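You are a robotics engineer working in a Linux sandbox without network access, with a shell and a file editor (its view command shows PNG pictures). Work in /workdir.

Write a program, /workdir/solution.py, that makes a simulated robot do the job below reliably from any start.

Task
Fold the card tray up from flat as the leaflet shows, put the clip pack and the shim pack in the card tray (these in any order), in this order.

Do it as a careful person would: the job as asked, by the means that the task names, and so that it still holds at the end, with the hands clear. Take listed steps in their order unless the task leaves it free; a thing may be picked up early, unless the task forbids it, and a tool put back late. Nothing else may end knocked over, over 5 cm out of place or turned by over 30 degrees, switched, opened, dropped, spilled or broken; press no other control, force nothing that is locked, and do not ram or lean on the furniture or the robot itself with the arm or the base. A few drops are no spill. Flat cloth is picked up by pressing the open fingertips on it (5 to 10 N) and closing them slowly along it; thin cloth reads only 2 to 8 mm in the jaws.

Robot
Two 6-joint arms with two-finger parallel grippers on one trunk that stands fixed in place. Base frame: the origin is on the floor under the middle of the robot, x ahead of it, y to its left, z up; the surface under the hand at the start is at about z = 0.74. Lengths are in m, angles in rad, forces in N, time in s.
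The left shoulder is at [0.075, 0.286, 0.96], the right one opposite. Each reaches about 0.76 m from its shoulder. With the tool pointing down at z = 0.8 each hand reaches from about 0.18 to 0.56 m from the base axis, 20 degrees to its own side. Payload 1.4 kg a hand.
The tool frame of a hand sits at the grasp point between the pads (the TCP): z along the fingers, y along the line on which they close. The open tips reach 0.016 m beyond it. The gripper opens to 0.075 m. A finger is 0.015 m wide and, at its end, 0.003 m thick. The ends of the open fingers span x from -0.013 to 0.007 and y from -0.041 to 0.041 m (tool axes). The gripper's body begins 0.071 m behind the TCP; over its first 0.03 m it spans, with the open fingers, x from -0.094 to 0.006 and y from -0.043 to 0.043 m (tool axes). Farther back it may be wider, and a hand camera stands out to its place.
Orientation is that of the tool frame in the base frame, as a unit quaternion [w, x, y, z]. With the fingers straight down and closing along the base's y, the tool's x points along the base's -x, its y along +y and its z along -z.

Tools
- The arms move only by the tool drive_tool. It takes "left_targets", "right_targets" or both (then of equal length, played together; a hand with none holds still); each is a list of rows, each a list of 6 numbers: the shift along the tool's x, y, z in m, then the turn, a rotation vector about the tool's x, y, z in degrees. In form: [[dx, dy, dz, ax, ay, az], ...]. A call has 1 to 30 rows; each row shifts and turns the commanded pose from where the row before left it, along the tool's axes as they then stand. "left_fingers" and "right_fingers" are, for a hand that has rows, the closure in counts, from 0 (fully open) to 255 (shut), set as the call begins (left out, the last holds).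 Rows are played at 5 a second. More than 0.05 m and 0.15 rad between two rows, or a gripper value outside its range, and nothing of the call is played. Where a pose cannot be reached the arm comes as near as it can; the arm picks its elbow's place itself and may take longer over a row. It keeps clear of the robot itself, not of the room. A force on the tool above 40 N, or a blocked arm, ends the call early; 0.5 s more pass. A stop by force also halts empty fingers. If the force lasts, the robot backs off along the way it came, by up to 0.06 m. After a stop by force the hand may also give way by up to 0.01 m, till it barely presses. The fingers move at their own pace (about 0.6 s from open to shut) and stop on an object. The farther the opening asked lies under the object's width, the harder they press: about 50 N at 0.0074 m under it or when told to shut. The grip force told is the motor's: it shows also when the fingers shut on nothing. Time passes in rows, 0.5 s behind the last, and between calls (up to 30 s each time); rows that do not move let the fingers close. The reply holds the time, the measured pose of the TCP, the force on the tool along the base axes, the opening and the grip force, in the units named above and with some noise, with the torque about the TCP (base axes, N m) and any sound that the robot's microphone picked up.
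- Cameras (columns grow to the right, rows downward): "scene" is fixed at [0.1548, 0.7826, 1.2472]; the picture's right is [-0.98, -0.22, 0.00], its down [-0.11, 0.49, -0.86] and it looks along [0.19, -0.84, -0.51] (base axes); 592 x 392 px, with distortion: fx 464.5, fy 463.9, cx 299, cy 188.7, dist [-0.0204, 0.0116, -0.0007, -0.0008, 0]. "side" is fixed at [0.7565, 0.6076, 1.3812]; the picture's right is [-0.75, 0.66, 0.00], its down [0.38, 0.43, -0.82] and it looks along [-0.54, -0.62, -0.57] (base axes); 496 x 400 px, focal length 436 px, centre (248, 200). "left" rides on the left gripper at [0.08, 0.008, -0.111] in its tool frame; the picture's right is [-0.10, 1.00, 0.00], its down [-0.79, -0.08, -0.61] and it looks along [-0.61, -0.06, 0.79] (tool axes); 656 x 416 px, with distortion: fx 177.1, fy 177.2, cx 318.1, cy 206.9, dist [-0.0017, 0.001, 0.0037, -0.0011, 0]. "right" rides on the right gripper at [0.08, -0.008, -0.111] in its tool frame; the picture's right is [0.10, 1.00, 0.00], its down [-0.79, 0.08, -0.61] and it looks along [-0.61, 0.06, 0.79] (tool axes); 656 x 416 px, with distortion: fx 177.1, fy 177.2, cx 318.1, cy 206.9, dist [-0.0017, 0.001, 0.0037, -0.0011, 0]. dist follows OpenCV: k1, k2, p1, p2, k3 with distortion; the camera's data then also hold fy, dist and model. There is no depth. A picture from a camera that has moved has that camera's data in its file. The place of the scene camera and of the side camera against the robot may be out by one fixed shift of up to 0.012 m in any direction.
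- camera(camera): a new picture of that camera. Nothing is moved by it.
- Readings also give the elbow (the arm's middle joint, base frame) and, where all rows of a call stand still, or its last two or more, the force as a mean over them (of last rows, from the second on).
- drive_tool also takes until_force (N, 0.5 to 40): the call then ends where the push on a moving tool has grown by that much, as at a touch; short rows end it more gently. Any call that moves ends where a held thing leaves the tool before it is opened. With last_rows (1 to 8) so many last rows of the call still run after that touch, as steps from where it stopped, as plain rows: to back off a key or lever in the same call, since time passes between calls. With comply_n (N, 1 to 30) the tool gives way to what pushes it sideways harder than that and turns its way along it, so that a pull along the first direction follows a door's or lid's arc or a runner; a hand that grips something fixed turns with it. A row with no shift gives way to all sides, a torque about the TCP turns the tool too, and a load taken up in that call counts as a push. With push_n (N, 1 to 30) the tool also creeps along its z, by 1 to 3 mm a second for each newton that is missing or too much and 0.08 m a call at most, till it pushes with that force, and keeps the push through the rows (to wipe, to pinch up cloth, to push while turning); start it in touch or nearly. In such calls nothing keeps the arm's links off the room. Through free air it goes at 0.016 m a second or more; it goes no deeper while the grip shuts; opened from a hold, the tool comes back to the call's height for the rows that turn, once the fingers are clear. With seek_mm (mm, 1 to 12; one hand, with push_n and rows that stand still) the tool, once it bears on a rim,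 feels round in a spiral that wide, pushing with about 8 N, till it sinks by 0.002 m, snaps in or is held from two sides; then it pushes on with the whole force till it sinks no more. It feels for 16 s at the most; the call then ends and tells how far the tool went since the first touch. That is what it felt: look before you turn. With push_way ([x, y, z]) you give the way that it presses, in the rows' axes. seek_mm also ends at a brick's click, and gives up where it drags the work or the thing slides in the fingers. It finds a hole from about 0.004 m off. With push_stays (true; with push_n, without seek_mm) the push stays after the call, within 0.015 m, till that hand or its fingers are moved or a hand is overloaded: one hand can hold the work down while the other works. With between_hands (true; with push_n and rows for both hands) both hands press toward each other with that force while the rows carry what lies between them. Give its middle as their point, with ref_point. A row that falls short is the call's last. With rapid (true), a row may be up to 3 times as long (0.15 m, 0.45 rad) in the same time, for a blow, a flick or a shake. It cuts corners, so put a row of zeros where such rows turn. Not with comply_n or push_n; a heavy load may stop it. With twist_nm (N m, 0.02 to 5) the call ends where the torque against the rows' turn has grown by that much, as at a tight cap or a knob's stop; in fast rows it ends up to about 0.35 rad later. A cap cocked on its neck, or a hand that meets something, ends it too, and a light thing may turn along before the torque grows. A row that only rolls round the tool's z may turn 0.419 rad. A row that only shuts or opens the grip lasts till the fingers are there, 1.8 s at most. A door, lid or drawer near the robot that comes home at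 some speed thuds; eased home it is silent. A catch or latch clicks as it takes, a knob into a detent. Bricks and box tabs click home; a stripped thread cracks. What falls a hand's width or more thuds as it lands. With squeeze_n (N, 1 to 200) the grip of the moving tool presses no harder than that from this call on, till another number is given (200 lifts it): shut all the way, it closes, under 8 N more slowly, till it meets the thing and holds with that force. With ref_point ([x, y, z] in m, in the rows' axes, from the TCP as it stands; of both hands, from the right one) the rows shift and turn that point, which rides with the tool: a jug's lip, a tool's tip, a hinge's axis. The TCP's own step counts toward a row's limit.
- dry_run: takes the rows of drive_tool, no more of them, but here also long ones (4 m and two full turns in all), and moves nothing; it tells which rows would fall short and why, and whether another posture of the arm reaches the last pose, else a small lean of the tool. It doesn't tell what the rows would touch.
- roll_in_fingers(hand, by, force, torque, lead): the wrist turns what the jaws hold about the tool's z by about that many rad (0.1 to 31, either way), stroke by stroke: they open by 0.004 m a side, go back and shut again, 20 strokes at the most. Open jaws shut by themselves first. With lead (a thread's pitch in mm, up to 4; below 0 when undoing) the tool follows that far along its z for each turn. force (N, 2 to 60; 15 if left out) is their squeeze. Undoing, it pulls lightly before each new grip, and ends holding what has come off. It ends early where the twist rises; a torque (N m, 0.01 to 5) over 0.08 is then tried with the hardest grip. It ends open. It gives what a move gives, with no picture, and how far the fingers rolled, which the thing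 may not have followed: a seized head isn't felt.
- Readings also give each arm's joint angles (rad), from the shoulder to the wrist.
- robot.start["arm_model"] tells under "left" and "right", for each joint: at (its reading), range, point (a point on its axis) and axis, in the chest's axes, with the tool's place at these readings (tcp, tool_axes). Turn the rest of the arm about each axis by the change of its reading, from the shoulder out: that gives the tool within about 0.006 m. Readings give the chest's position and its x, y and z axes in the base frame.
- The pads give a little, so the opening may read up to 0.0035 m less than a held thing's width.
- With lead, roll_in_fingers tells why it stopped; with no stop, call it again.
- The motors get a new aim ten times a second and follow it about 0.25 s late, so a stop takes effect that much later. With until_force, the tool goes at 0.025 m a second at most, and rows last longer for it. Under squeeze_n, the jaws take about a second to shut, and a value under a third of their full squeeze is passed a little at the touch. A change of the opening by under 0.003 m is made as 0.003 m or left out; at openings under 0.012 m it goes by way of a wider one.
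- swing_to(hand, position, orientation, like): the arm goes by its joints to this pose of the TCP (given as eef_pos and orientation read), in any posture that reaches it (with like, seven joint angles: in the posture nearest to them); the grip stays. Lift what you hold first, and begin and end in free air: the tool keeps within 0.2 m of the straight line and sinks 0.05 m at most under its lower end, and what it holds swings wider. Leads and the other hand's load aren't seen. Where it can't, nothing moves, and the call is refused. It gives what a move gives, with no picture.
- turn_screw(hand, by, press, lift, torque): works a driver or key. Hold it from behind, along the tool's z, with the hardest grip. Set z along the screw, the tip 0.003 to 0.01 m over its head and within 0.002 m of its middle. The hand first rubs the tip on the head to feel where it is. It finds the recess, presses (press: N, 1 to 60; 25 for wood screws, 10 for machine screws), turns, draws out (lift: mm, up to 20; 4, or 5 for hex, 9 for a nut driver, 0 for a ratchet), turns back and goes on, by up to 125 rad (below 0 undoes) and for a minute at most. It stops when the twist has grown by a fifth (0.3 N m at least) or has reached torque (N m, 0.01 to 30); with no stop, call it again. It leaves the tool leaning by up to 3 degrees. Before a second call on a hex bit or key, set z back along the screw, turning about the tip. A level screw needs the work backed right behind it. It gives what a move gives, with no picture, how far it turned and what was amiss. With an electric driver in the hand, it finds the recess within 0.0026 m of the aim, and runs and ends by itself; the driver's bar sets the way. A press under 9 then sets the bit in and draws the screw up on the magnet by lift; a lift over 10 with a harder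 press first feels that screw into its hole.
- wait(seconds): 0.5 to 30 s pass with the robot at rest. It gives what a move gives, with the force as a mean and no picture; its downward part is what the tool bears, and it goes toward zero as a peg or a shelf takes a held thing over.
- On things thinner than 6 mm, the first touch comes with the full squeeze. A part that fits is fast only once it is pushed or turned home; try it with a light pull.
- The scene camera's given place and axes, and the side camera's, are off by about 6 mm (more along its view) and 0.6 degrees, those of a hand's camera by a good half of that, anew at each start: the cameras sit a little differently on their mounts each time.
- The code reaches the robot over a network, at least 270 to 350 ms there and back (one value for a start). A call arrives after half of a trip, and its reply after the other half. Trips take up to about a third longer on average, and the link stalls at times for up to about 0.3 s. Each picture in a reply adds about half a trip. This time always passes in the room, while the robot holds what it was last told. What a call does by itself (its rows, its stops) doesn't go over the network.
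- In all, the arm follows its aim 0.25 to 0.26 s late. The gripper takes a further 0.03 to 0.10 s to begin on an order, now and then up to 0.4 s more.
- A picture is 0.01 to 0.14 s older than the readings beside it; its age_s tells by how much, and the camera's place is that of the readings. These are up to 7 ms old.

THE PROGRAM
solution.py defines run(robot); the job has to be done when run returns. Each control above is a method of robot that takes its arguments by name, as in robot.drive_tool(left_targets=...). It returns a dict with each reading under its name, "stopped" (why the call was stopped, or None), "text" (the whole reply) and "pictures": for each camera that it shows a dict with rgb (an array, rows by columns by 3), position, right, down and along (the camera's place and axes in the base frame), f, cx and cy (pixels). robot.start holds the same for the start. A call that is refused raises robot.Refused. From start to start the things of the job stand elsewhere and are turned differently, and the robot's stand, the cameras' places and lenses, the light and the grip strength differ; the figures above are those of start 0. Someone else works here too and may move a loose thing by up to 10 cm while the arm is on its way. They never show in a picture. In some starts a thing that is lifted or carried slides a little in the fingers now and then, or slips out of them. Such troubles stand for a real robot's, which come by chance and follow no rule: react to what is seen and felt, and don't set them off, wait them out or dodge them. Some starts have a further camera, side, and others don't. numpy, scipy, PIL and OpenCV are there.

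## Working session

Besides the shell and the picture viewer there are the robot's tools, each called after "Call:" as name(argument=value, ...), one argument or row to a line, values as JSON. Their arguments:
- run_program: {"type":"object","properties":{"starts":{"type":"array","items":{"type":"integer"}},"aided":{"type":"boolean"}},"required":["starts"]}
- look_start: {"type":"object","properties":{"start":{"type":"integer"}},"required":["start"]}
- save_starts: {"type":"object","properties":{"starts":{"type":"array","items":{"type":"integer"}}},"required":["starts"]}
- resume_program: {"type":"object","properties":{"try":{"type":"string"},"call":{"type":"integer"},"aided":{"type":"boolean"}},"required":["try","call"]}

Start 0 reads:
t: 0.0
left_eef_pos: [0.2634, 0.0649, 1.0071]
left_orientation: [-0.001, 0.005, 1.0, -0.005]
left_ft_force: [-0.4, 0.0, 0.4]
left_moment: [-0.02, 0.01, 0.04]
left_grip_width: 0.0751
left_gripper_force: 0.2
left_joint angles: [0.756, 0.269, 0.0, 1.412, 1.456, 1.562, 0.745]
left_elbow: [0.126, 0.2378, 1.2149]
right_eef_pos: [0.2503, -0.4816, 0.99]
right_orientation: [-0.006, 0.004, 1.0, 0.0]
right_ft_force: [0.7, -0.2, -0.5]
right_moment: [0.05, -0.01, -0.03]
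right_grip_width: 0.0751
right_gripper_force: 0.1
right_joint angles: [-0.656, 0.101, 0.0, 1.681, 1.368, 1.58, -0.648]
right_elbow: [0.0971, -0.3281, 1.2231]
chest position: [-0.0003, -0.0001, 0.9602]
chest axes: [[1.0, -0.0002, 0.0], [0.0002, 1.0, 0.0], [0.0, 0.0, 1.0]]
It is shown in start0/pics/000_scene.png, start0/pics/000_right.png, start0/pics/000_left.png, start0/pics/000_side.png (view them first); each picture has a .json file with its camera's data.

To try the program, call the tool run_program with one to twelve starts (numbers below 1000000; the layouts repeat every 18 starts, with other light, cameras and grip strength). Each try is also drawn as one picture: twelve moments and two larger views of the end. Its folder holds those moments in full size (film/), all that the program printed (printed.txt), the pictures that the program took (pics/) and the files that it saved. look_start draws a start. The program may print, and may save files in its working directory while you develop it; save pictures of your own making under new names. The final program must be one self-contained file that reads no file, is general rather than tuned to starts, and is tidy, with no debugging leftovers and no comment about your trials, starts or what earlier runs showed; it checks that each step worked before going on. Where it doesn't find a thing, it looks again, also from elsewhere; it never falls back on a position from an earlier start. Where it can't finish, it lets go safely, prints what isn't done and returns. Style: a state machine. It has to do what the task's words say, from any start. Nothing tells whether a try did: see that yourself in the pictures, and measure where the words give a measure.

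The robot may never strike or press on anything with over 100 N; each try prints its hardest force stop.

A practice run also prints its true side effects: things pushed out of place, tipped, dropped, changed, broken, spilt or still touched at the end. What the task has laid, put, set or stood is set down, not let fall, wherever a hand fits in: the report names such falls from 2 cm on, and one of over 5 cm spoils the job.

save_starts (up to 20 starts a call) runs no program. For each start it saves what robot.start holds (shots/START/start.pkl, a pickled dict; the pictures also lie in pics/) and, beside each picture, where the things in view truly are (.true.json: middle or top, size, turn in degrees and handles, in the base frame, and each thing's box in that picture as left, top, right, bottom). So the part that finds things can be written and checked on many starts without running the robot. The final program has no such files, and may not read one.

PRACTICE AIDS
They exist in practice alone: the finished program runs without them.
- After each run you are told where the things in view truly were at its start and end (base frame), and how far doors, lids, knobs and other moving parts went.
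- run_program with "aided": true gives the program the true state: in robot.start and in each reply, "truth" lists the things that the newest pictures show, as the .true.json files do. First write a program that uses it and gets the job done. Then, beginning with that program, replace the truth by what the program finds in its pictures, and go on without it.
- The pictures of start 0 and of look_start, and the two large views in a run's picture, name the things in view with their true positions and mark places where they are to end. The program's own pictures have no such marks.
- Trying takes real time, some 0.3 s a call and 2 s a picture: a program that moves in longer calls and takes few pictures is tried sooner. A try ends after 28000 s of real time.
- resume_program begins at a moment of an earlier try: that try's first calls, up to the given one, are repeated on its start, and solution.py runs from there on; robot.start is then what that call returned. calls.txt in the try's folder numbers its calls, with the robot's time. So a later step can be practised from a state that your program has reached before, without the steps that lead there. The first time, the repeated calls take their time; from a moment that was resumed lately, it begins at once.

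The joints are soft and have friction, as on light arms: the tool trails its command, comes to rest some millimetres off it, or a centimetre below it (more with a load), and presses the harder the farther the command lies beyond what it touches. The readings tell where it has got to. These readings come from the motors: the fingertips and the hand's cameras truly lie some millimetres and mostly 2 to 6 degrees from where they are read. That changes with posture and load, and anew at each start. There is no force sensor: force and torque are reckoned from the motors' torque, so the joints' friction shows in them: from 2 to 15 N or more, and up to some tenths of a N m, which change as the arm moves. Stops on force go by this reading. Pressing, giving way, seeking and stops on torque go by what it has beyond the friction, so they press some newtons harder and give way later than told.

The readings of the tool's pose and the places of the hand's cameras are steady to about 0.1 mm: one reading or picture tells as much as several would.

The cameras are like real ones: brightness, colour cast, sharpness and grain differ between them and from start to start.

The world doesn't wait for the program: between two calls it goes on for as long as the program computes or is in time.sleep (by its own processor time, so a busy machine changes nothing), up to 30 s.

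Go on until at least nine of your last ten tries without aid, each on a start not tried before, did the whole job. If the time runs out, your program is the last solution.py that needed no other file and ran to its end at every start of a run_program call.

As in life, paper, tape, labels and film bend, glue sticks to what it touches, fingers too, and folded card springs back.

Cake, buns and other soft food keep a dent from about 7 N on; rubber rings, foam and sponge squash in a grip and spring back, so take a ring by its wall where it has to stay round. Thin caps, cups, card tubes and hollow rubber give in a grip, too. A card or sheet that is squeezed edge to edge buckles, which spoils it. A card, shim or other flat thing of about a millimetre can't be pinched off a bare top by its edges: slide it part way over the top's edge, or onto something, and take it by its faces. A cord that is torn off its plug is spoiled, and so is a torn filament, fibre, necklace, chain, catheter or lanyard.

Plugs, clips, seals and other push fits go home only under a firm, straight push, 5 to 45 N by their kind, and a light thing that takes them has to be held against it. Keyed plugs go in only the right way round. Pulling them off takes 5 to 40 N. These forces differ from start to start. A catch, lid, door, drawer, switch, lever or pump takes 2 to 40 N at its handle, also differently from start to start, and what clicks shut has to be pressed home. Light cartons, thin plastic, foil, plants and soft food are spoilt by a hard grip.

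```bash
cd /workdir; ls -laR . | head -50; cat start0/pics/*.json; nproc; free -g; python3 -V
```

```text
.:
total 16
drwxr-xr-x  4 agent agent 4096 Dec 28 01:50 .
drwxr-xr-x 22 root  root  4096 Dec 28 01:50 ..
drwxr-xr-x  2 agent agent 4096 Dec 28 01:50 pics
drwxr-xr-x  3 agent agent 4096 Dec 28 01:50 start0

./pics:
total 8
drwxr-xr-x 2 agent agent 4096 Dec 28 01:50 .
drwxr-xr-x 4 agent agent 4096 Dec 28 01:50 ..

./start0:
total 12
drwxr-xr-x 3 agent agent 4096 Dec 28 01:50 .
drwxr-xr-x 4 agent agent 4096 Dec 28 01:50 ..
drwxr-xr-x 2 agent agent 4096 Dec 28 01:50 pics

./start0/pics:
total 1284
drwxr-xr-x 2 agent agent   4096 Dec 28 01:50 .
drwxr-xr-x 3 agent agent   4096 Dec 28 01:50 ..
-rw-r--r-- 1 agent agent    276 Jan  1  1970 000_left.json
-rw-r--r-- 1 agent agent 361598 Jan  1  1970 000_left.png
-rw-r--r-- 1 agent agent    276 Jan  1  1970 000_right.json
-rw-r--r-- 1 agent agent 345663 Jan  1  1970 000_right.png
-rw-r--r-- 1 agent agent    279 Jan  1  1970 000_scene.json
-rw-r--r-- 1 agent agent 283644 Jan  1  1970 000_scene.png
-rw-r--r-- 1 agent agent    196 Jan  1  1970 000_side.json
-rw-r--r-- 1 agent agent 288425 Jan  1  1970 000_side.png
{"position": [0.1837, 0.0746, 1.1183], "right": [0.1085, 0.9941, -0.0099], "down": [0.7872, -0.0799, 0.6115], "along": [0.6071, -0.074, -0.7912], "f": 177.1, "cx": 318.1, "cy": 206.9, "fy": 177.2, "dist": [-0.0017, 0.001, 0.0037, -0.0011, 0], "model": "radial", "age_s": 0.02}{"position": [0.171, -0.4893, 1.1017], "right": [-0.0874, 0.9962, 0.0022], "down": [0.7949, 0.0684, 0.6029], "along": [0.6004, 0.0544, -0.7979], "f": 177.1, "cx": 318.1, "cy": 206.9, "fy": 177.2, "dist": [-0.0017, 0.001, 0.0037, -0.0011, 0], "model": "radial", "age_s": 0.048}{"position": [0.1548, 0.7826, 1.2472], "right": [-0.9765, -0.2156, 0.0], "down":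 [-0.1091, 0.4944, -0.8623], "along": [0.1859, -0.8421, -0.5063], "f": 464.5, "cx": 299.0, "cy": 188.7, "fy": 463.9, "dist": [-0.0204, 0.0116, -0.0007, -0.0008, 0], "model": "radial", "age_s": 0.102}{"position": [0.7565, 0.6076, 1.3812], "right": [-0.7536, 0.6573, 0.0], "down": [0.376, 0.4311, -0.8202], "along": [-0.5391, -0.6182, -0.572], "f": 436.3, "cx": 248.0, "cy": 200.0, "age_s": 0.061}2
               total        used        free      shared  buff/cache   available
Mem:               3           0           3           0           0           3
Swap:              0           0           0
Python 3.13.15
```

View /workdir/start0/pics/000_scene.png

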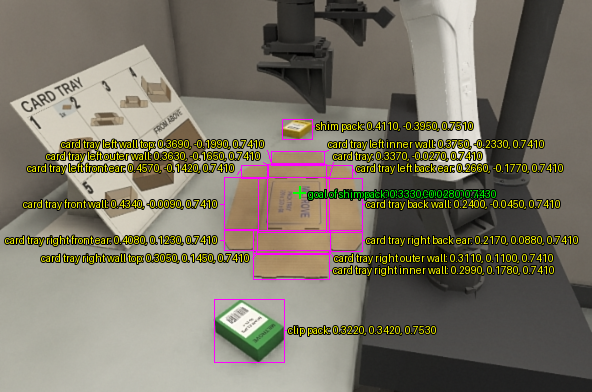

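View /workdir/start0/pics/000_right.png

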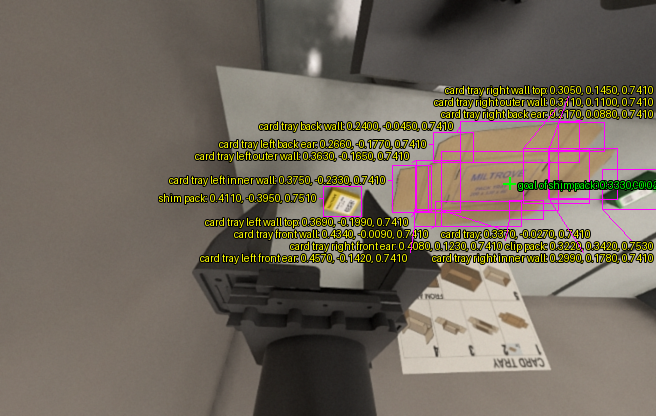

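View /workdir/start0/pics/000_left.png

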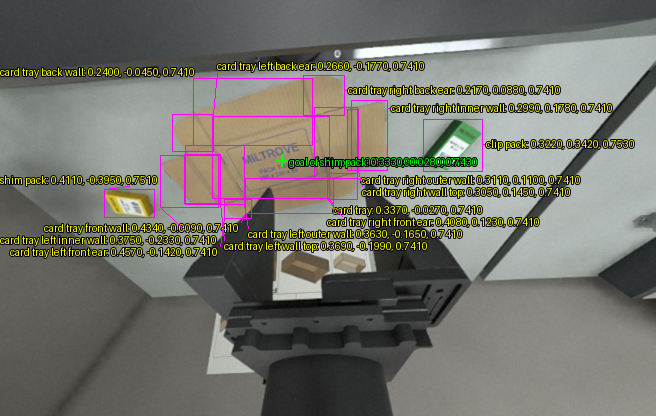

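View /workdir/start0/pics/000_side.png

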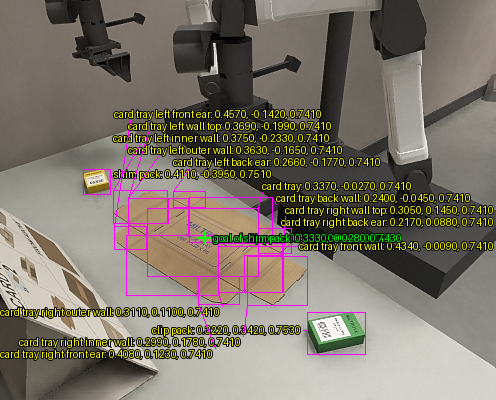

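Call:
save_starts(
  starts=[0,1,2,3,4,5,6,7,8,9,10,11,12,13,14,15,16,17],
)

```text
shots/0: start.pkl, pics/000_scene.true.json, pics/000_right.true.json, pics/000_left.true.json, pics/000_side.true.json
shots/1: start.pkl, pics/000_scene.true.json, pics/000_right.true.json, pics/000_left.true.json, pics/000_side.true.json
shots/2: start.pkl, pics/000_scene.true.json, pics/000_right.true.json, pics/000_left.true.json, pics/000_side.true.json
shots/3: start.pkl, pics/000_scene.true.json, pics/000_right.true.json, pics/000_left.true.json, pics/000_side.true.json
shots/4: start.pkl, pics/000_scene.true.json, pics/000_right.true.json, pics/000_left.true.json, pics/000_side.true.json
shots/5: start.pkl, pics/000_scene.true.json, pics/000_right.true.json, pics/000_left.true.json, pics/000_side.true.json
shots/6: start.pkl, pics/000_scene.true.json, pics/000_right.true.json, pics/000_left.true.json, pics/000_side.true.json
shots/7: start.pkl, pics/000_scene.true.json, pics/000_right.true.json, pics/000_left.true.json, pics/000_side.true.json
shots/8: start.pkl, pics/000_scene.true.json, pics/000_right.true.json, pics/000_left.true.json, pics/000_side.true.json
shots/9: start.pkl, pics/000_scene.true.json, pics/000_right.true.json, pics/000_left.true.json, pics/000_side.true.json
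shots/10: start.pkl, pics/000_scene.true.json, pics/000_right.true.json, pics/000_left.true.json, pics/000_side.true.json
shots/11: start.pkl, pics/000_scene.true.json, pics/000_right.true.json, pics/000_left.true.json, pics/000_side.true.json
shots/12: start.pkl, pics/000_scene.true.json, pics/000_right.true.json, pics/000_left.true.json, pics/000_side.true.json
shots/13: start.pkl, pics/000_scene.true.json, pics/000_right.true.json, pics/000_left.true.json, pics/000_side.true.json
shots/14: start.pkl, pics/000_scene.true.json, pics/000_right.true.json, pics/000_left.true.json, pics/000_side.true.json
shots/15: start.pkl, pics/000_scene.true.json, pics/000_right.true.json, pics/000_left.true.json, pics/000_side.true.json
shots/16: start.pkl, pics/000_scene.true.json, pics/000_right.true.json, pics/000_left.true.json, pics/000_side.true.json
shots/17: start.pkl, pics/000_scene.true.json, pics/000_right.true.json, pics/000_left.true.json, pics/000_side.true.json
```

```bash
cd /workdir; ls -R shots/0; cat shots/0/pics/000_scene.true.json; python3 -c "
import pickle,pprint
d=pickle.load(open('shots/0/start.pkl','rb'))
for k,v in d.items():
    if k=='pictures':
        for c,p in v.items():
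            print(c,{a:(b if a!='rgb' else b.shape) for a,b in p.items()})
    else: print(k,v)
"; pip list 2>/dev/null
```

```text
shots/0:
pics
start.pkl

shots/0/pics:
000_left.json
000_left.png
000_left.true.json
000_right.json
000_right.png
000_right.true.json
000_scene.json
000_scene.png
000_scene.true.json
000_side.json
000_side.png
000_side.true.json
{"time_s": 0.0, "things": [{"name": "card tray", "centre": [0.337, -0.027, 0.741], "size": [0.216, 0.133, 0.003], "yaw": 101.0, "tilt": 0, "foot_top_z": [0.74, 0.743], "box": [258, 177, 329, 232]}, {"name": "clip pack", "centre": [0.322, 0.342, 0.753], "size": [0.052, 0.085, 0.026], "yaw": 62.0, "tilt": 0, "foot_top_z": [0.74, 0.766], "box": [214, 299, 284, 362]}, {"name": "card tray inside", "top": [0.333, -0.028, 0.743], "size": [0.172, 0.106], "yaw": 101.0}, {"name": "shim pack", "centre": [0.411, -0.395, 0.751], "size": [0.055, 0.075, 0.022], "yaw": 164.0, "tilt": 0, "foot_top_z": [0.74, 0.762], "box": [282, 119, 312, 139]}, {"name": "card tray right back ear", "centre": [0.217, 0.088, 0.741], "handles": [[0.217, 0.113, 0.741]], "moves": "turns", "axis": [0.98, 0.18, 0.0], "pivot": [0.221, 0.058, 0.741], "now": 0.0, "shut_open": [90.0, 0.0], "box": [330, 230, 362, 251]}, {"name": "card tray right outer wall", "centre": [0.311, 0.11, 0.741], "moves": "turns", "axis": [0.98, 0.18, 0.0], "pivot": [0.317, 0.079, 0.741], "now": 0.0, "shut_open": [90.0, 0.0], "box": [253, 230, 330, 253]}, {"name": "card tray right wall top", "centre": [0.305, 0.145, 0.741], "moves": "turns", "axis": [0.98, 0.18, 0.0], "pivot": [0.306, 0.141, 0.741], "now": 0.0, "shut_open": [90.0, 0.0], "box": [256, 250, 329, 254]}, {"name": "card tray right inner wall", "centre": [0.299, 0.178, 0.741], "handles": [[0.295, 0.201, 0.741]], "moves": "turns",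 "axis": [0.98, 0.18, 0.0], "pivot": [0.305, 0.148, 0.741], "now": 0.0, "shut_open": [90.0, 0.0], "box": [253, 253, 329, 279]}, {"name": "card tray back wall", "centre": [0.24, -0.045, 0.741], "moves": "turns", "axis": [-0.18, 0.98, 0.0], "pivot": [0.272, -0.039, 0.741], "now": 0.0, "shut_open": [90.0, 0.0], "box": [326, 178, 362, 232]}, {"name": "card tray right front ear", "centre": [0.408, 0.123, 0.741], "handles": [[0.399, 0.146, 0.741]], "moves": "turns", "axis": [0.98, 0.18, 0.0], "pivot": [0.415, 0.094, 0.741], "now": 0.0, "shut_open": [90.0, 0.0], "box": [224, 229, 257, 250]}, {"name": "card tray front wall", "centre": [0.434, -0.009, 0.741], "moves": "turns", "axis": [0.18, -0.98, 0.0], "pivot": [0.402, -0.015, 0.741], "now": 0.0, "shut_open": [90.0, 0.0], "box": [224, 177, 267, 230]}, {"name": "card tray left back ear", "centre": [0.266, -0.177, 0.741], "handles": [[0.275, -0.201, 0.741]], "moves": "turns", "axis": [-0.98, -0.18, 0.0], "pivot": [0.259, -0.148, 0.741], "now": 0.0, "shut_open": [90.0, 0.0], "box": [326, 165, 352, 178]}, {"name": "card tray left outer wall", "centre": [0.363, -0.165, 0.741], "moves": "turns", "axis": [-0.98, -0.18, 0.0], "pivot": [0.357, -0.134, 0.741], "now": 0.0, "shut_open": [90.0, 0.0], "box": [267, 164, 326, 177]}, {"name": "card tray left inner wall", "centre": [0.375, -0.233, 0.741], "handles": [[0.379, -0.256, 0.741]], "moves": "turns", "axis": [-0.98, -0.18, 0.0], "pivot": [0.369, -0.202, 0.741], "now": 0.0, "shut_open": [90.0, 0.0], "box": [271, 151, 324, 163]}, {"name": "card tray left wall top", "centre": [0.369, -0.199, 0.741], "moves": "turns", "axis": [-0.98, -0.18, 0.0], "pivot": [0.368, -0.196, 0.741], "now": 0.0, "shut_open": [90.0, 0.0], "box": [271, 163, 324, 165]}, {"name": "card tray left front ear", "centre":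 [0.457, -0.142, 0.741], "handles": [[0.457, -0.167, 0.741]], "moves": "turns", "axis": [-0.98, -0.18, 0.0], "pivot": [0.453, -0.112, 0.741], "now": 0.0, "shut_open": [90.0, 0.0], "box": [241, 165, 268, 178]}]}stopped None
text t: 0.0
left_eef_pos: [0.2634, 0.0649, 1.0071]
left_orientation: [-0.001, 0.005, 1.0, -0.005]
left_ft_force: [-0.4, 0.0, 0.4]
left_moment: [-0.02, 0.01, 0.04]
left_grip_width: 0.0751
left_gripper_force: 0.2
left_joint angles: [0.756, 0.269, 0.0, 1.412, 1.456, 1.562, 0.745]
left_elbow: [0.126, 0.2378, 1.2149]
right_eef_pos: [0.2503, -0.4816, 0.99]
right_orientation: [-0.006, 0.004, 1.0, 0.0]
right_ft_force: [0.7, -0.2, -0.5]
right_moment: [0.05, -0.01, -0.03]
right_grip_width: 0.0751
right_gripper_force: 0.1
right_joint angles: [-0.656, 0.101, 0.0, 1.681, 1.368, 1.58, -0.648]
right_elbow: [0.0971, -0.3281, 1.2231]
chest position: [-0.0003, -0.0001, 0.9602]
chest axes: [[1.0, -0.0002, 0.0], [0.0002, 1.0, 0.0], [0.0, 0.0, 1.0]]
t 0.0
left_eef_pos [0.2634, 0.0649, 1.0071]
left_orientation [-0.001, 0.005, 1.0, -0.005]
left_ft_force [-0.4, 0.0, 0.4]
left_moment [-0.02, 0.01, 0.04]
left_grip_width 0.0751
left_gripper_force 0.2
left_joint angles [0.756, 0.269, 0.0, 1.412, 1.456, 1.562, 0.745]
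left_elbow [0.126, 0.2378, 1.2149]
right_eef_pos [0.2503, -0.4816, 0.99]
right_orientation [-0.006, 0.004, 1.0, 0.0]
right_ft_force [0.7, -0.2, -0.5]
right_moment [0.05, -0.01, -0.03]
right_grip_width 0.0751
right_gripper_force 0.1
right_joint angles [-0.656, 0.101, 0.0, 1.681, 1.368, 1.58, -0.648]
right_elbow [0.0971, -0.3281, 1.2231]
chest position [-0.0003, -0.0001, 0.9602]
chest axes [[1.0, -0.0002, 0.0], [0.0002, 1.0, 0.0], [0.0, 0.0, 1.0]]
scene {'position': array([0.1548, 0.7826, 1.2472]), 'right': array([-0.9765, -0.2156,  0.    ]), 'down': array([-0.1091,  0.4944, -0.8623]), 'along': array([ 0.1859, -0.8421, -0.5063]), 'f': 464.5, 'cx': 299.0, 'cy': 188.7, 'fy': 463.9, 'dist': array([-0.0204,  0.0116, -0.0007, -0.0008,  0.    ]), 'model': 'radial', 'age_s': 0.102, 'rgb': (392, 592, 3)}
right {'position': array([ 0.171 , -0.4893,  1.1017]), 'right': array([-0.0874,  0.9962,  0.0022]), 'down': array([0.7949, 0.0684, 0.6029]), 'along': array([ 0.6004,  0.0544, -0.7979]), 'f': 177.1, 'cx': 318.1, 'cy': 206.9, 'fy': 177.2, 'dist': array([-0.0017,  0.001 ,  0.0037, -0.0011,  0.    ]), 'model': 'radial', 'age_s': 0.048, 'rgb': (416, 656, 3)}
left {'position': array([0.1837, 0.0746, 1.1183]), 'right': array([ 0.1085,  0.9941, -0.0099]), 'down': array([ 0.7872, -0.0799,  0.6115]), 'along': array([ 0.6071, -0.074 , -0.7912]), 'f': 177.1, 'cx': 318.1, 'cy': 206.9, 'fy': 177.2, 'dist': array([-0.0017,  0.001 ,  0.0037, -0.0011,  0.    ]), 'model': 'radial', 'age_s': 0.02, 'rgb': (416, 656, 3)}
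side {'position': array([0.7565, 0.6076, 1.3812]), 'right': array([-0.7536,  0.6573,  0.    ]), 'down': array([ 0.376 ,  0.4311, -0.8202]), 'along': array([-0.5391, -0.6182, -0.572 ]), 'f': 436.3, 'cx': 248.0, 'cy': 200.0, 'age_s': 0.061, 'rgb': (400, 496, 3)}
arm_model {'left': {'at': [0.75643, 0.26861, 0.0, 1.41215, 1.45526, 1.5612, 0.74613], 'range': [[-2.58309, 3.01942], [-1.53589, 2.05949], [0.0, 0.0], [0.03491, 3.05433], [-1.53589, 1.53589], [0.03491, 3.10669], [-2.05949, 2.05949]], 'point': [[0.06, 0.3, -0.0409], [0.0745, 0.2863, 0.0], [0.0745, 0.2863, 0.0], [0.1255, 0.2382, 0.2545], [0.3074, 0.0665, 0.2873], [0.3364, 0.0392, 0.2135], [0.3076, 0.0659, 0.178]], 'axis': [[0.0, 0.0, -1.0], [0.6863, 0.7273, 0.0], [0.0, 0.0, 0.0], [0.6863, 0.7273, 0.0], [0.6863, 0.7273, 0.0], [0.7273, -0.6863, 0.0054], [0.0026, 0.0106, 0.9999]], 'slides': [False, False, False, False, False, False, False], 'tcp': [0.2633, 0.0649, 0.0471], 'tool_axes': [[-0.9999, 0.0104, 0.0025], [0.0103, 0.9999, -0.0107], [-0.0026, -0.0106, -0.9999]]}, 'right': {'at': [-0.65572, 0.1014, 0.0, 1.68145, 1.36886, 1.57865, -0.64664], 'range': [[-2.58309, 3.01942], [-1.53589, 2.05949], [0.0, 0.0], [0.03491, 3.05433], [-1.53589, 1.53589], [0.03491, 3.10669], [-2.05949, 2.05949]], 'point': [[0.06, -0.3, -0.0409], [0.0759, -0.3122, 0.0], [0.0759, -0.3122, 0.0], [0.097, -0.3285, 0.2626], [0.2969, -0.4822, 0.2697], [0.3276, -0.5059, 0.1953], [0.2958, -0.4818, 0.1604]], 'axis': [[0.0, 0.0, 1.0], [0.6097, 0.7926, 0.0], [0.0, 0.0, 0.0], [0.6097, 0.7926, 0.0], [0.6097, 0.7926, 0.0], [-0.7926, 0.6097, 0.01], [-0.0128, -0.0002, -0.9999]], 'slides': [False, False, False, False, False, False, False], 'tcp': [0.2502, -0.4814, 0.03], 'tool_axes': [[-0.9999, 0.009, 0.0128], [0.009, 1.0, -0.0003], [-0.0128, -0.0002, -0.9999]]}}
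```

```bash
cd /workdir; mkdir -p v; cat > summ.py <<'E'
import pickle,json,numpy as np,cv2,sys
for s in range(18):
    d=pickle.load(open(f'shots/{s}/start.pkl','rb'))
    T={}
    for c in d['pictures']:
        for t in json.load(open(f'shots/{s}/pics/000_{c}.true.json'))['things']: T[t['name']]=t
    print(s,list(d['pictures']),d['left_eef_pos'],d['right_eef_pos'],d['chest position'],d['pictures']['scene']['position'],d['pictures']['scene']['rgb'].shape,d['pictures']['left']['rgb'].shape,d['pictures']['left']['f'])
    for n in T:
        if n in('card tray','clip pack','shim pack','card tray inside') or not n.startswith('card tray'):
            t=T[n];print('    ',n,t.get('centre',t.get('top')),t.get('size'),t.get('yaw'))
    c=np.array(T['card tray']['centre']);y=np.radians(T['card tray']['yaw']);R=np.array([[np.cos(y),np.sin(y),0],[-np.sin(y),np.cos(y),0],[0,0,1]])
    print('     ',{n[10:]:tuple(np.round(R@(np.array(T[n]['pivot'])-c)*1000).astype(int)[:2].tolist()) for n in T if 'pivot' in T[n] and ('right' in n or 'front wall' in n)})
E
python3 summ.py
python3 - <<'E'
import pickle,numpy as np,cv2
for c in ['scene','left']:
  ims=[cv2.resize(pickle.load(open(f'/workdir/shots/{s}/start.pkl','rb'))['pictures'][c]['rgb'][:,:,::-1],(592,392)) for s in range(18)]
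  for k in range(2):
    cv2.imwrite(f'/workdir/v/{c}{k}.png',np.vstack([np.hstack(ims[9*k+3*i:9*k+3*i+3]) for i in range(3)]))
E
```

```text
0 ['scene', 'right', 'left', 'side'] [0.2634, 0.0649, 1.0071] [0.2503, -0.4816, 0.99] [-0.0003, -0.0001, 0.9602] [0.1548 0.7826 1.2472] (392, 592, 3) (416, 656, 3) 177.1
     card tray [0.337, -0.027, 0.741] [0.216, 0.133, 0.003] 101.0
     clip pack [0.322, 0.342, 0.753] [0.052, 0.085, 0.026] 62.0
     card tray inside [0.333, -0.028, 0.743] [0.172, 0.106] 101.0
     shim pack [0.411, -0.395, 0.751] [0.055, 0.075, 0.022] 164.0
      {'right back ear': (106, 98), 'right outer wall': (108, -1), 'right wall top': (171, -2), 'right inner wall': (178, -2), 'right front ear': (104, -100), 'front wall': (-1, -66)}
1 ['scene', 'right', 'left', 'side'] [0.2691, 0.5777, 0.952] [0.291, -0.4134, 0.997] [0.0, -0.0001, 0.96] [-0.646   1.2383  1.4673] (392, 592, 3) (416, 656, 3) 177.1
     card tray [0.532, 0.108, 0.741] [0.216, 0.133, 0.003] -73.0
     clip pack [0.646, 0.534, 0.753] [0.052, 0.085, 0.026] -12.0
     card tray inside [0.536, 0.109, 0.743] [0.172, 0.106] -73.0
     shim pack [0.563, -0.222, 0.751] [0.055, 0.075, 0.022] 106.0
      {}
2 ['scene', 'right', 'left', 'side'] [0.2467, 0.4857, 0.9912] [0.3187, -0.0893, 0.9516] [0.0, 0.0, 0.9599] [-0.2488  1.0757  1.1104] (392, 592, 3) (416, 656, 3) 177.1
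     card tray [0.532, 0.065, 0.741] [0.216, 0.133, 0.003] -78.0
     clip pack [0.59, 0.339, 0.753] [0.052, 0.085, 0.026] 156.0
     card tray inside [0.536, 0.066, 0.743] [0.172, 0.106] -78.0
     shim pack [0.522, -0.262, 0.751] [0.055, 0.075, 0.022] 42.0
      {'right front ear': (105, -99), 'front wall': (0, -66), 'right outer wall': (108, -1), 'right wall top': (172, -1), 'right inner wall': (178, 0), 'right back ear': (105, 98)}
3 ['scene', 'right', 'left', 'side'] [0.1897, 0.5273, 0.9985] [0.3912, -0.4119, 0.9419] [-0.0, -0.0001, 0.9599] [-0.0976  1.2177  1.2422] (392, 592, 3) (416, 656, 3) 177.1
     card tray [0.359, 0.169, 0.741] [0.216, 0.133, 0.003] -62.0
     clip pack [0.448, 0.469, 0.753] [0.052, 0.085, 0.026] -74.0
     card tray inside [0.363, 0.17, 0.743] [0.172, 0.106] -62.0
     shim pack [0.45, -0.2, 0.751] [0.055, 0.075, 0.022] 65.0
      {}
4 ['scene', 'right', 'left', 'side'] [0.3633, 0.4655, 0.9529] [0.3319, -0.2118, 0.9497] [0.0001, 0.0, 0.9599] [0.2606 0.9203 1.0982] (392, 592, 3) (416, 656, 3) 177.1
     card tray [0.325, -0.054, 0.741] [0.216, 0.133, 0.003] -68.0
     clip pack [0.509, 0.183, 0.753] [0.052, 0.085, 0.026] 165.0
     card tray inside [0.328, -0.053, 0.743] [0.172, 0.106] -68.0
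     shim pack [0.42, -0.408, 0.751] [0.055, 0.075, 0.022] 172.0
      {'right front ear': (106, -99), 'right outer wall': (108, 1), 'right wall top': (172, 1), 'right inner wall': (178, 0), 'right back ear': (105, 99), 'front wall': (0, -67)}
5 ['scene', 'right', 'left', 'side'] [0.0699, 0.5723, 0.9928] [0.2671, 0.0401, 0.9748] [0.0001, -0.0002, 0.96] [ 0.234  -0.0615  1.7956] (392, 592, 3) (416, 656, 3) 177.1
     card tray [0.266, 0.202, 0.741] [0.216, 0.133, 0.003] -54.0
     clip pack [0.105, 0.507, 0.753] [0.052, 0.085, 0.026] -159.0
     card tray inside [0.27, 0.204, 0.743] [0.172, 0.106] -54.0
     shim pack [0.394, -0.097, 0.751] [0.055, 0.075, 0.022] -63.0
      {'right front ear': (105, -99), 'right outer wall': (109, 0), 'right wall top': (172, 0), 'front wall': (0, -67), 'right inner wall': (179, 0), 'right back ear': (106, 98)}
6 ['scene', 'right', 'left', 'side'] [0.2533, 0.0979, 1.0035] [0.3584, -0.1607, 0.9511] [-0.0, 0.0001, 0.9598] [0.3846 0.8106 1.2317] (392, 592, 3) (416, 656, 3) 177.1
     card tray [0.438, -0.08, 0.741] [0.216, 0.133, 0.003] -90.0
     clip pack [0.43, 0.351, 0.753] [0.052, 0.085, 0.026] -19.0
     card tray inside [0.442, -0.08, 0.743] [0.172, 0.106] -90.0
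     shim pack [0.593, -0.368, 0.751] [0.055, 0.075, 0.022] -32.0
      {'right front ear': (104, -99), 'front wall': (-1, -67), 'right outer wall': (108, -1), 'right wall top': (171, -1), 'right inner wall': (178, -1), 'right back ear': (105, 98)}
7 ['scene', 'right', 'left', 'side'] [0.361, 0.4686, 0.9528] [0.2297, -0.4982, 0.9999] [0.0002, -0.0, 0.96] [0.5485 0.9045 1.1297] (392, 592, 3) (416, 656, 3) 177.1
     card tray [0.414, -0.106, 0.741] [0.216, 0.133, 0.003] -90.0
     clip pack [0.531, 0.148, 0.753] [0.052, 0.085, 0.026] -6.0
     card tray inside [0.418, -0.106, 0.743] [0.172, 0.106] -90.0
     shim pack [0.594, -0.284, 0.751] [0.055, 0.075, 0.022] -131.0
      {'right inner wall': (178, 0), 'right front ear': (105, -99), 'right wall top': (171, 0), 'right outer wall': (108, 0)}
8 ['scene', 'right', 'left', 'side'] [0.2995, 0.5542, 0.9543] [0.3198, -0.0862, 0.9514] [0.0001, 0.0001, 0.9599] [-0.0501  0.8475  1.0996] (392, 592, 3) (416, 656, 3) 177.1
     card tray [0.414, 0.068, 0.741] [0.216, 0.133, 0.003] -117.0
     clip pack [0.532, 0.338, 0.753] [0.052, 0.085, 0.026] -13.0
     card tray inside [0.417, 0.066, 0.743] [0.172, 0.106] -117.0
     shim pack [0.445, -0.287, 0.751] [0.055, 0.075, 0.022] 75.0
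      {'right wall top': (172, 0), 'right inner wall': (178, 0), 'right outer wall': (108, 0), 'right front ear': (105, -99), 'right back ear': (105, 98), 'front wall': (0, -66)}
9 ['scene', 'right', 'left', 'side'] [0.2911, 0.4229, 0.9989] [0.3297, -0.2173, 0.9514] [-0.0002, 0.0001, 0.9601] [-0.3189  0.4609  1.2257] (392, 592, 3) (416, 656, 3) 177.1
     card tray [0.434, -0.064, 0.741] [0.216, 0.133, 0.003] 97.0
     clip pack [0.506, 0.283, 0.753] [0.052, 0.085, 0.026] -169.0
     card tray inside [0.43, -0.065, 0.743] [0.172, 0.106] 97.0
     shim pack [0.532, -0.528, 0.751] [0.055, 0.075, 0.022] -110.0
      {'front wall': (0, -66), 'right back ear': (104, 100), 'right outer wall': (108, 1), 'right wall top': (170, 1), 'right inner wall': (177, 1), 'right front ear': (105, -98)}
10 ['scene', 'right', 'left', 'side'] [0.3085, 0.1205, 0.9513] [0.308, -0.1213, 0.9928] [-0.0001, -0.0, 0.9601] [-0.3397  0.9739  1.2981] (392, 592, 3) (416, 656, 3) 177.1
     card tray [0.454, -0.05, 0.741] [0.216, 0.133, 0.003] -108.0
     clip pack [0.385, 0.352, 0.753] [0.052, 0.085, 0.026] -138.0
     card tray inside [0.458, -0.052, 0.743] [0.172, 0.106] -108.0
     shim pack [0.346, -0.343, 0.751] [0.055, 0.075, 0.022] -30.0
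      {'right front ear': (105, -99), 'front wall': (0, -66), 'right outer wall': (108, -1), 'right wall top': (171, 0), 'right inner wall': (179, 0), 'right back ear': (106, 98)}
11 ['scene', 'right', 'left', 'side'] [0.2974, 0.3431, 0.9503] [0.2676, -0.0332, 0.9519] [0.0001, 0.0, 0.96] [-0.0174  0.9874  1.0686] (392, 592, 3) (416, 656, 3) 177.1
     card tray [0.415, 0.143, 0.741] [0.216, 0.133, 0.003] -83.0
     clip pack [0.377, 0.558, 0.753] [0.052, 0.085, 0.026] -97.0
     card tray inside [0.419, 0.143, 0.743] [0.172, 0.106] -83.0
     shim pack [0.405, -0.214, 0.751] [0.055, 0.075, 0.022] 140.0
      {'right front ear': (106, -99), 'right wall top': (171, 1), 'right outer wall': (109, 1), 'right inner wall': (178, 0), 'front wall': (1, -67), 'right back ear': (105, 99)}
12 ['scene', 'right', 'left', 'side'] [0.2815, 0.4339, 0.9515] [0.2939, -0.5579, 0.9521] [-0.0001, -0.0001, 0.96] [0.5693 0.8527 1.3072] (392, 592, 3) (416, 656, 3) 177.1
     card tray [0.527, -0.094, 0.741] [0.216, 0.133, 0.003] -77.0
     clip pack [0.539, 0.294, 0.753] [0.052, 0.085, 0.026] 172.0
     card tray inside [0.531, -0.093, 0.743] [0.172, 0.106] -77.0
     shim pack [0.591, -0.376, 0.751] [0.055, 0.075, 0.022] -54.0
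      {'right front ear': (106, -98), 'right inner wall': (178, 1)}
13 ['scene', 'right', 'left', 'side'] [0.3133, 0.5347, 0.9513] [0.2704, -0.4551, 0.9495] [0.0, 0.0002, 0.9601] [-0.1238  1.1392  1.3365] (392, 592, 3) (416, 656, 3) 177.1
     card tray [0.505, 0.031, 0.741] [0.216, 0.133, 0.003] -110.0
     clip pack [0.562, 0.328, 0.753] [0.052, 0.085, 0.026] -21.0
     card tray inside [0.508, 0.029, 0.743] [0.172, 0.106] -110.0
     shim pack [0.597, -0.29, 0.751] [0.055, 0.075, 0.022] -6.0
      {'right inner wall': (178, -1), 'right wall top': (172, -1), 'right outer wall': (109, -1)}
14 ['scene', 'right', 'left', 'side'] [0.3183, 0.099, 0.978] [0.3149, -0.533, 0.9516] [-0.0001, 0.0, 0.9599] [0.0583 0.6942 1.1864] (392, 592, 3) (416, 656, 3) 177.1
     card tray [0.499, -0.015, 0.741] [0.216, 0.133, 0.003] -68.0
     clip pack [0.506, 0.34, 0.753] [0.052, 0.085, 0.026] -123.0
     card tray inside [0.502, -0.014, 0.743] [0.172, 0.106] -68.0
     shim pack [0.623, -0.396, 0.751] [0.055, 0.075, 0.022] 97.0
      {'front wall': (0, -67), 'right front ear': (105, -100), 'right outer wall': (109, -1), 'right wall top': (172, -2), 'right back ear': (105, 98)}
15 ['scene', 'right', 'left', 'side'] [0.3629, 0.4707, 0.9485] [0.2801, -0.5687, 0.9527] [0.0, 0.0001, 0.9599] [0.1489 0.8078 1.2459] (392, 592, 3) (416, 656, 3) 177.1
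     card tray [0.412, -0.13, 0.741] [0.216, 0.133, 0.003] 75.0
     clip pack [0.502, 0.314, 0.753] [0.052, 0.085, 0.026] -31.0
     card tray inside [0.408, -0.129, 0.743] [0.172, 0.106] 75.0
     shim pack [0.545, -0.347, 0.751] [0.055, 0.075, 0.022] 153.0
      {'right inner wall': (178, 0)}
16 ['scene', 'right', 'left', 'side'] [0.3008, 0.1447, 0.9905] [0.3094, -0.119, 0.9504] [-0.0, 0.0001, 0.96] [-0.1364  0.639   1.1222] (392, 592, 3) (416, 656, 3) 177.1
     card tray [0.491, -0.005, 0.741] [0.216, 0.133, 0.003] -88.0
     clip pack [0.378, 0.345, 0.753] [0.052, 0.085, 0.026] -70.0
     card tray inside [0.495, -0.005, 0.743] [0.172, 0.106] -88.0
     shim pack [0.518, -0.352, 0.751] [0.055, 0.075, 0.022] 29.0
      {'right front ear': (104, -100), 'front wall': (0, -66), 'right outer wall': (108, -1), 'right wall top': (171, -1), 'right inner wall': (178, -1), 'right back ear': (105, 98)}
17 ['scene', 'right', 'left', 'side'] [0.3055, 0.2529, 1.0002] [0.3207, -0.0814, 0.9514] [0.0001, -0.0, 0.9601] [0.1368 1.2622 1.17  ] (392, 592, 3) (416, 656, 3) 177.1
     card tray [0.455, 0.109, 0.741] [0.216, 0.133, 0.003] 45.0
     clip pack [0.395, 0.403, 0.753] [0.052, 0.085, 0.026] 80.0
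     card tray inside [0.452, 0.112, 0.743] [0.172, 0.106] 45.0
     shim pack [0.593, -0.208, 0.751] [0.055, 0.075, 0.022] 134.0
      {'right back ear': (104, 100), 'front wall': (0, -66), 'right outer wall': (108, 1), 'right wall top': (171, 1), 'right inner wall': (178, 1), 'right front ear': (106, -98)}
```

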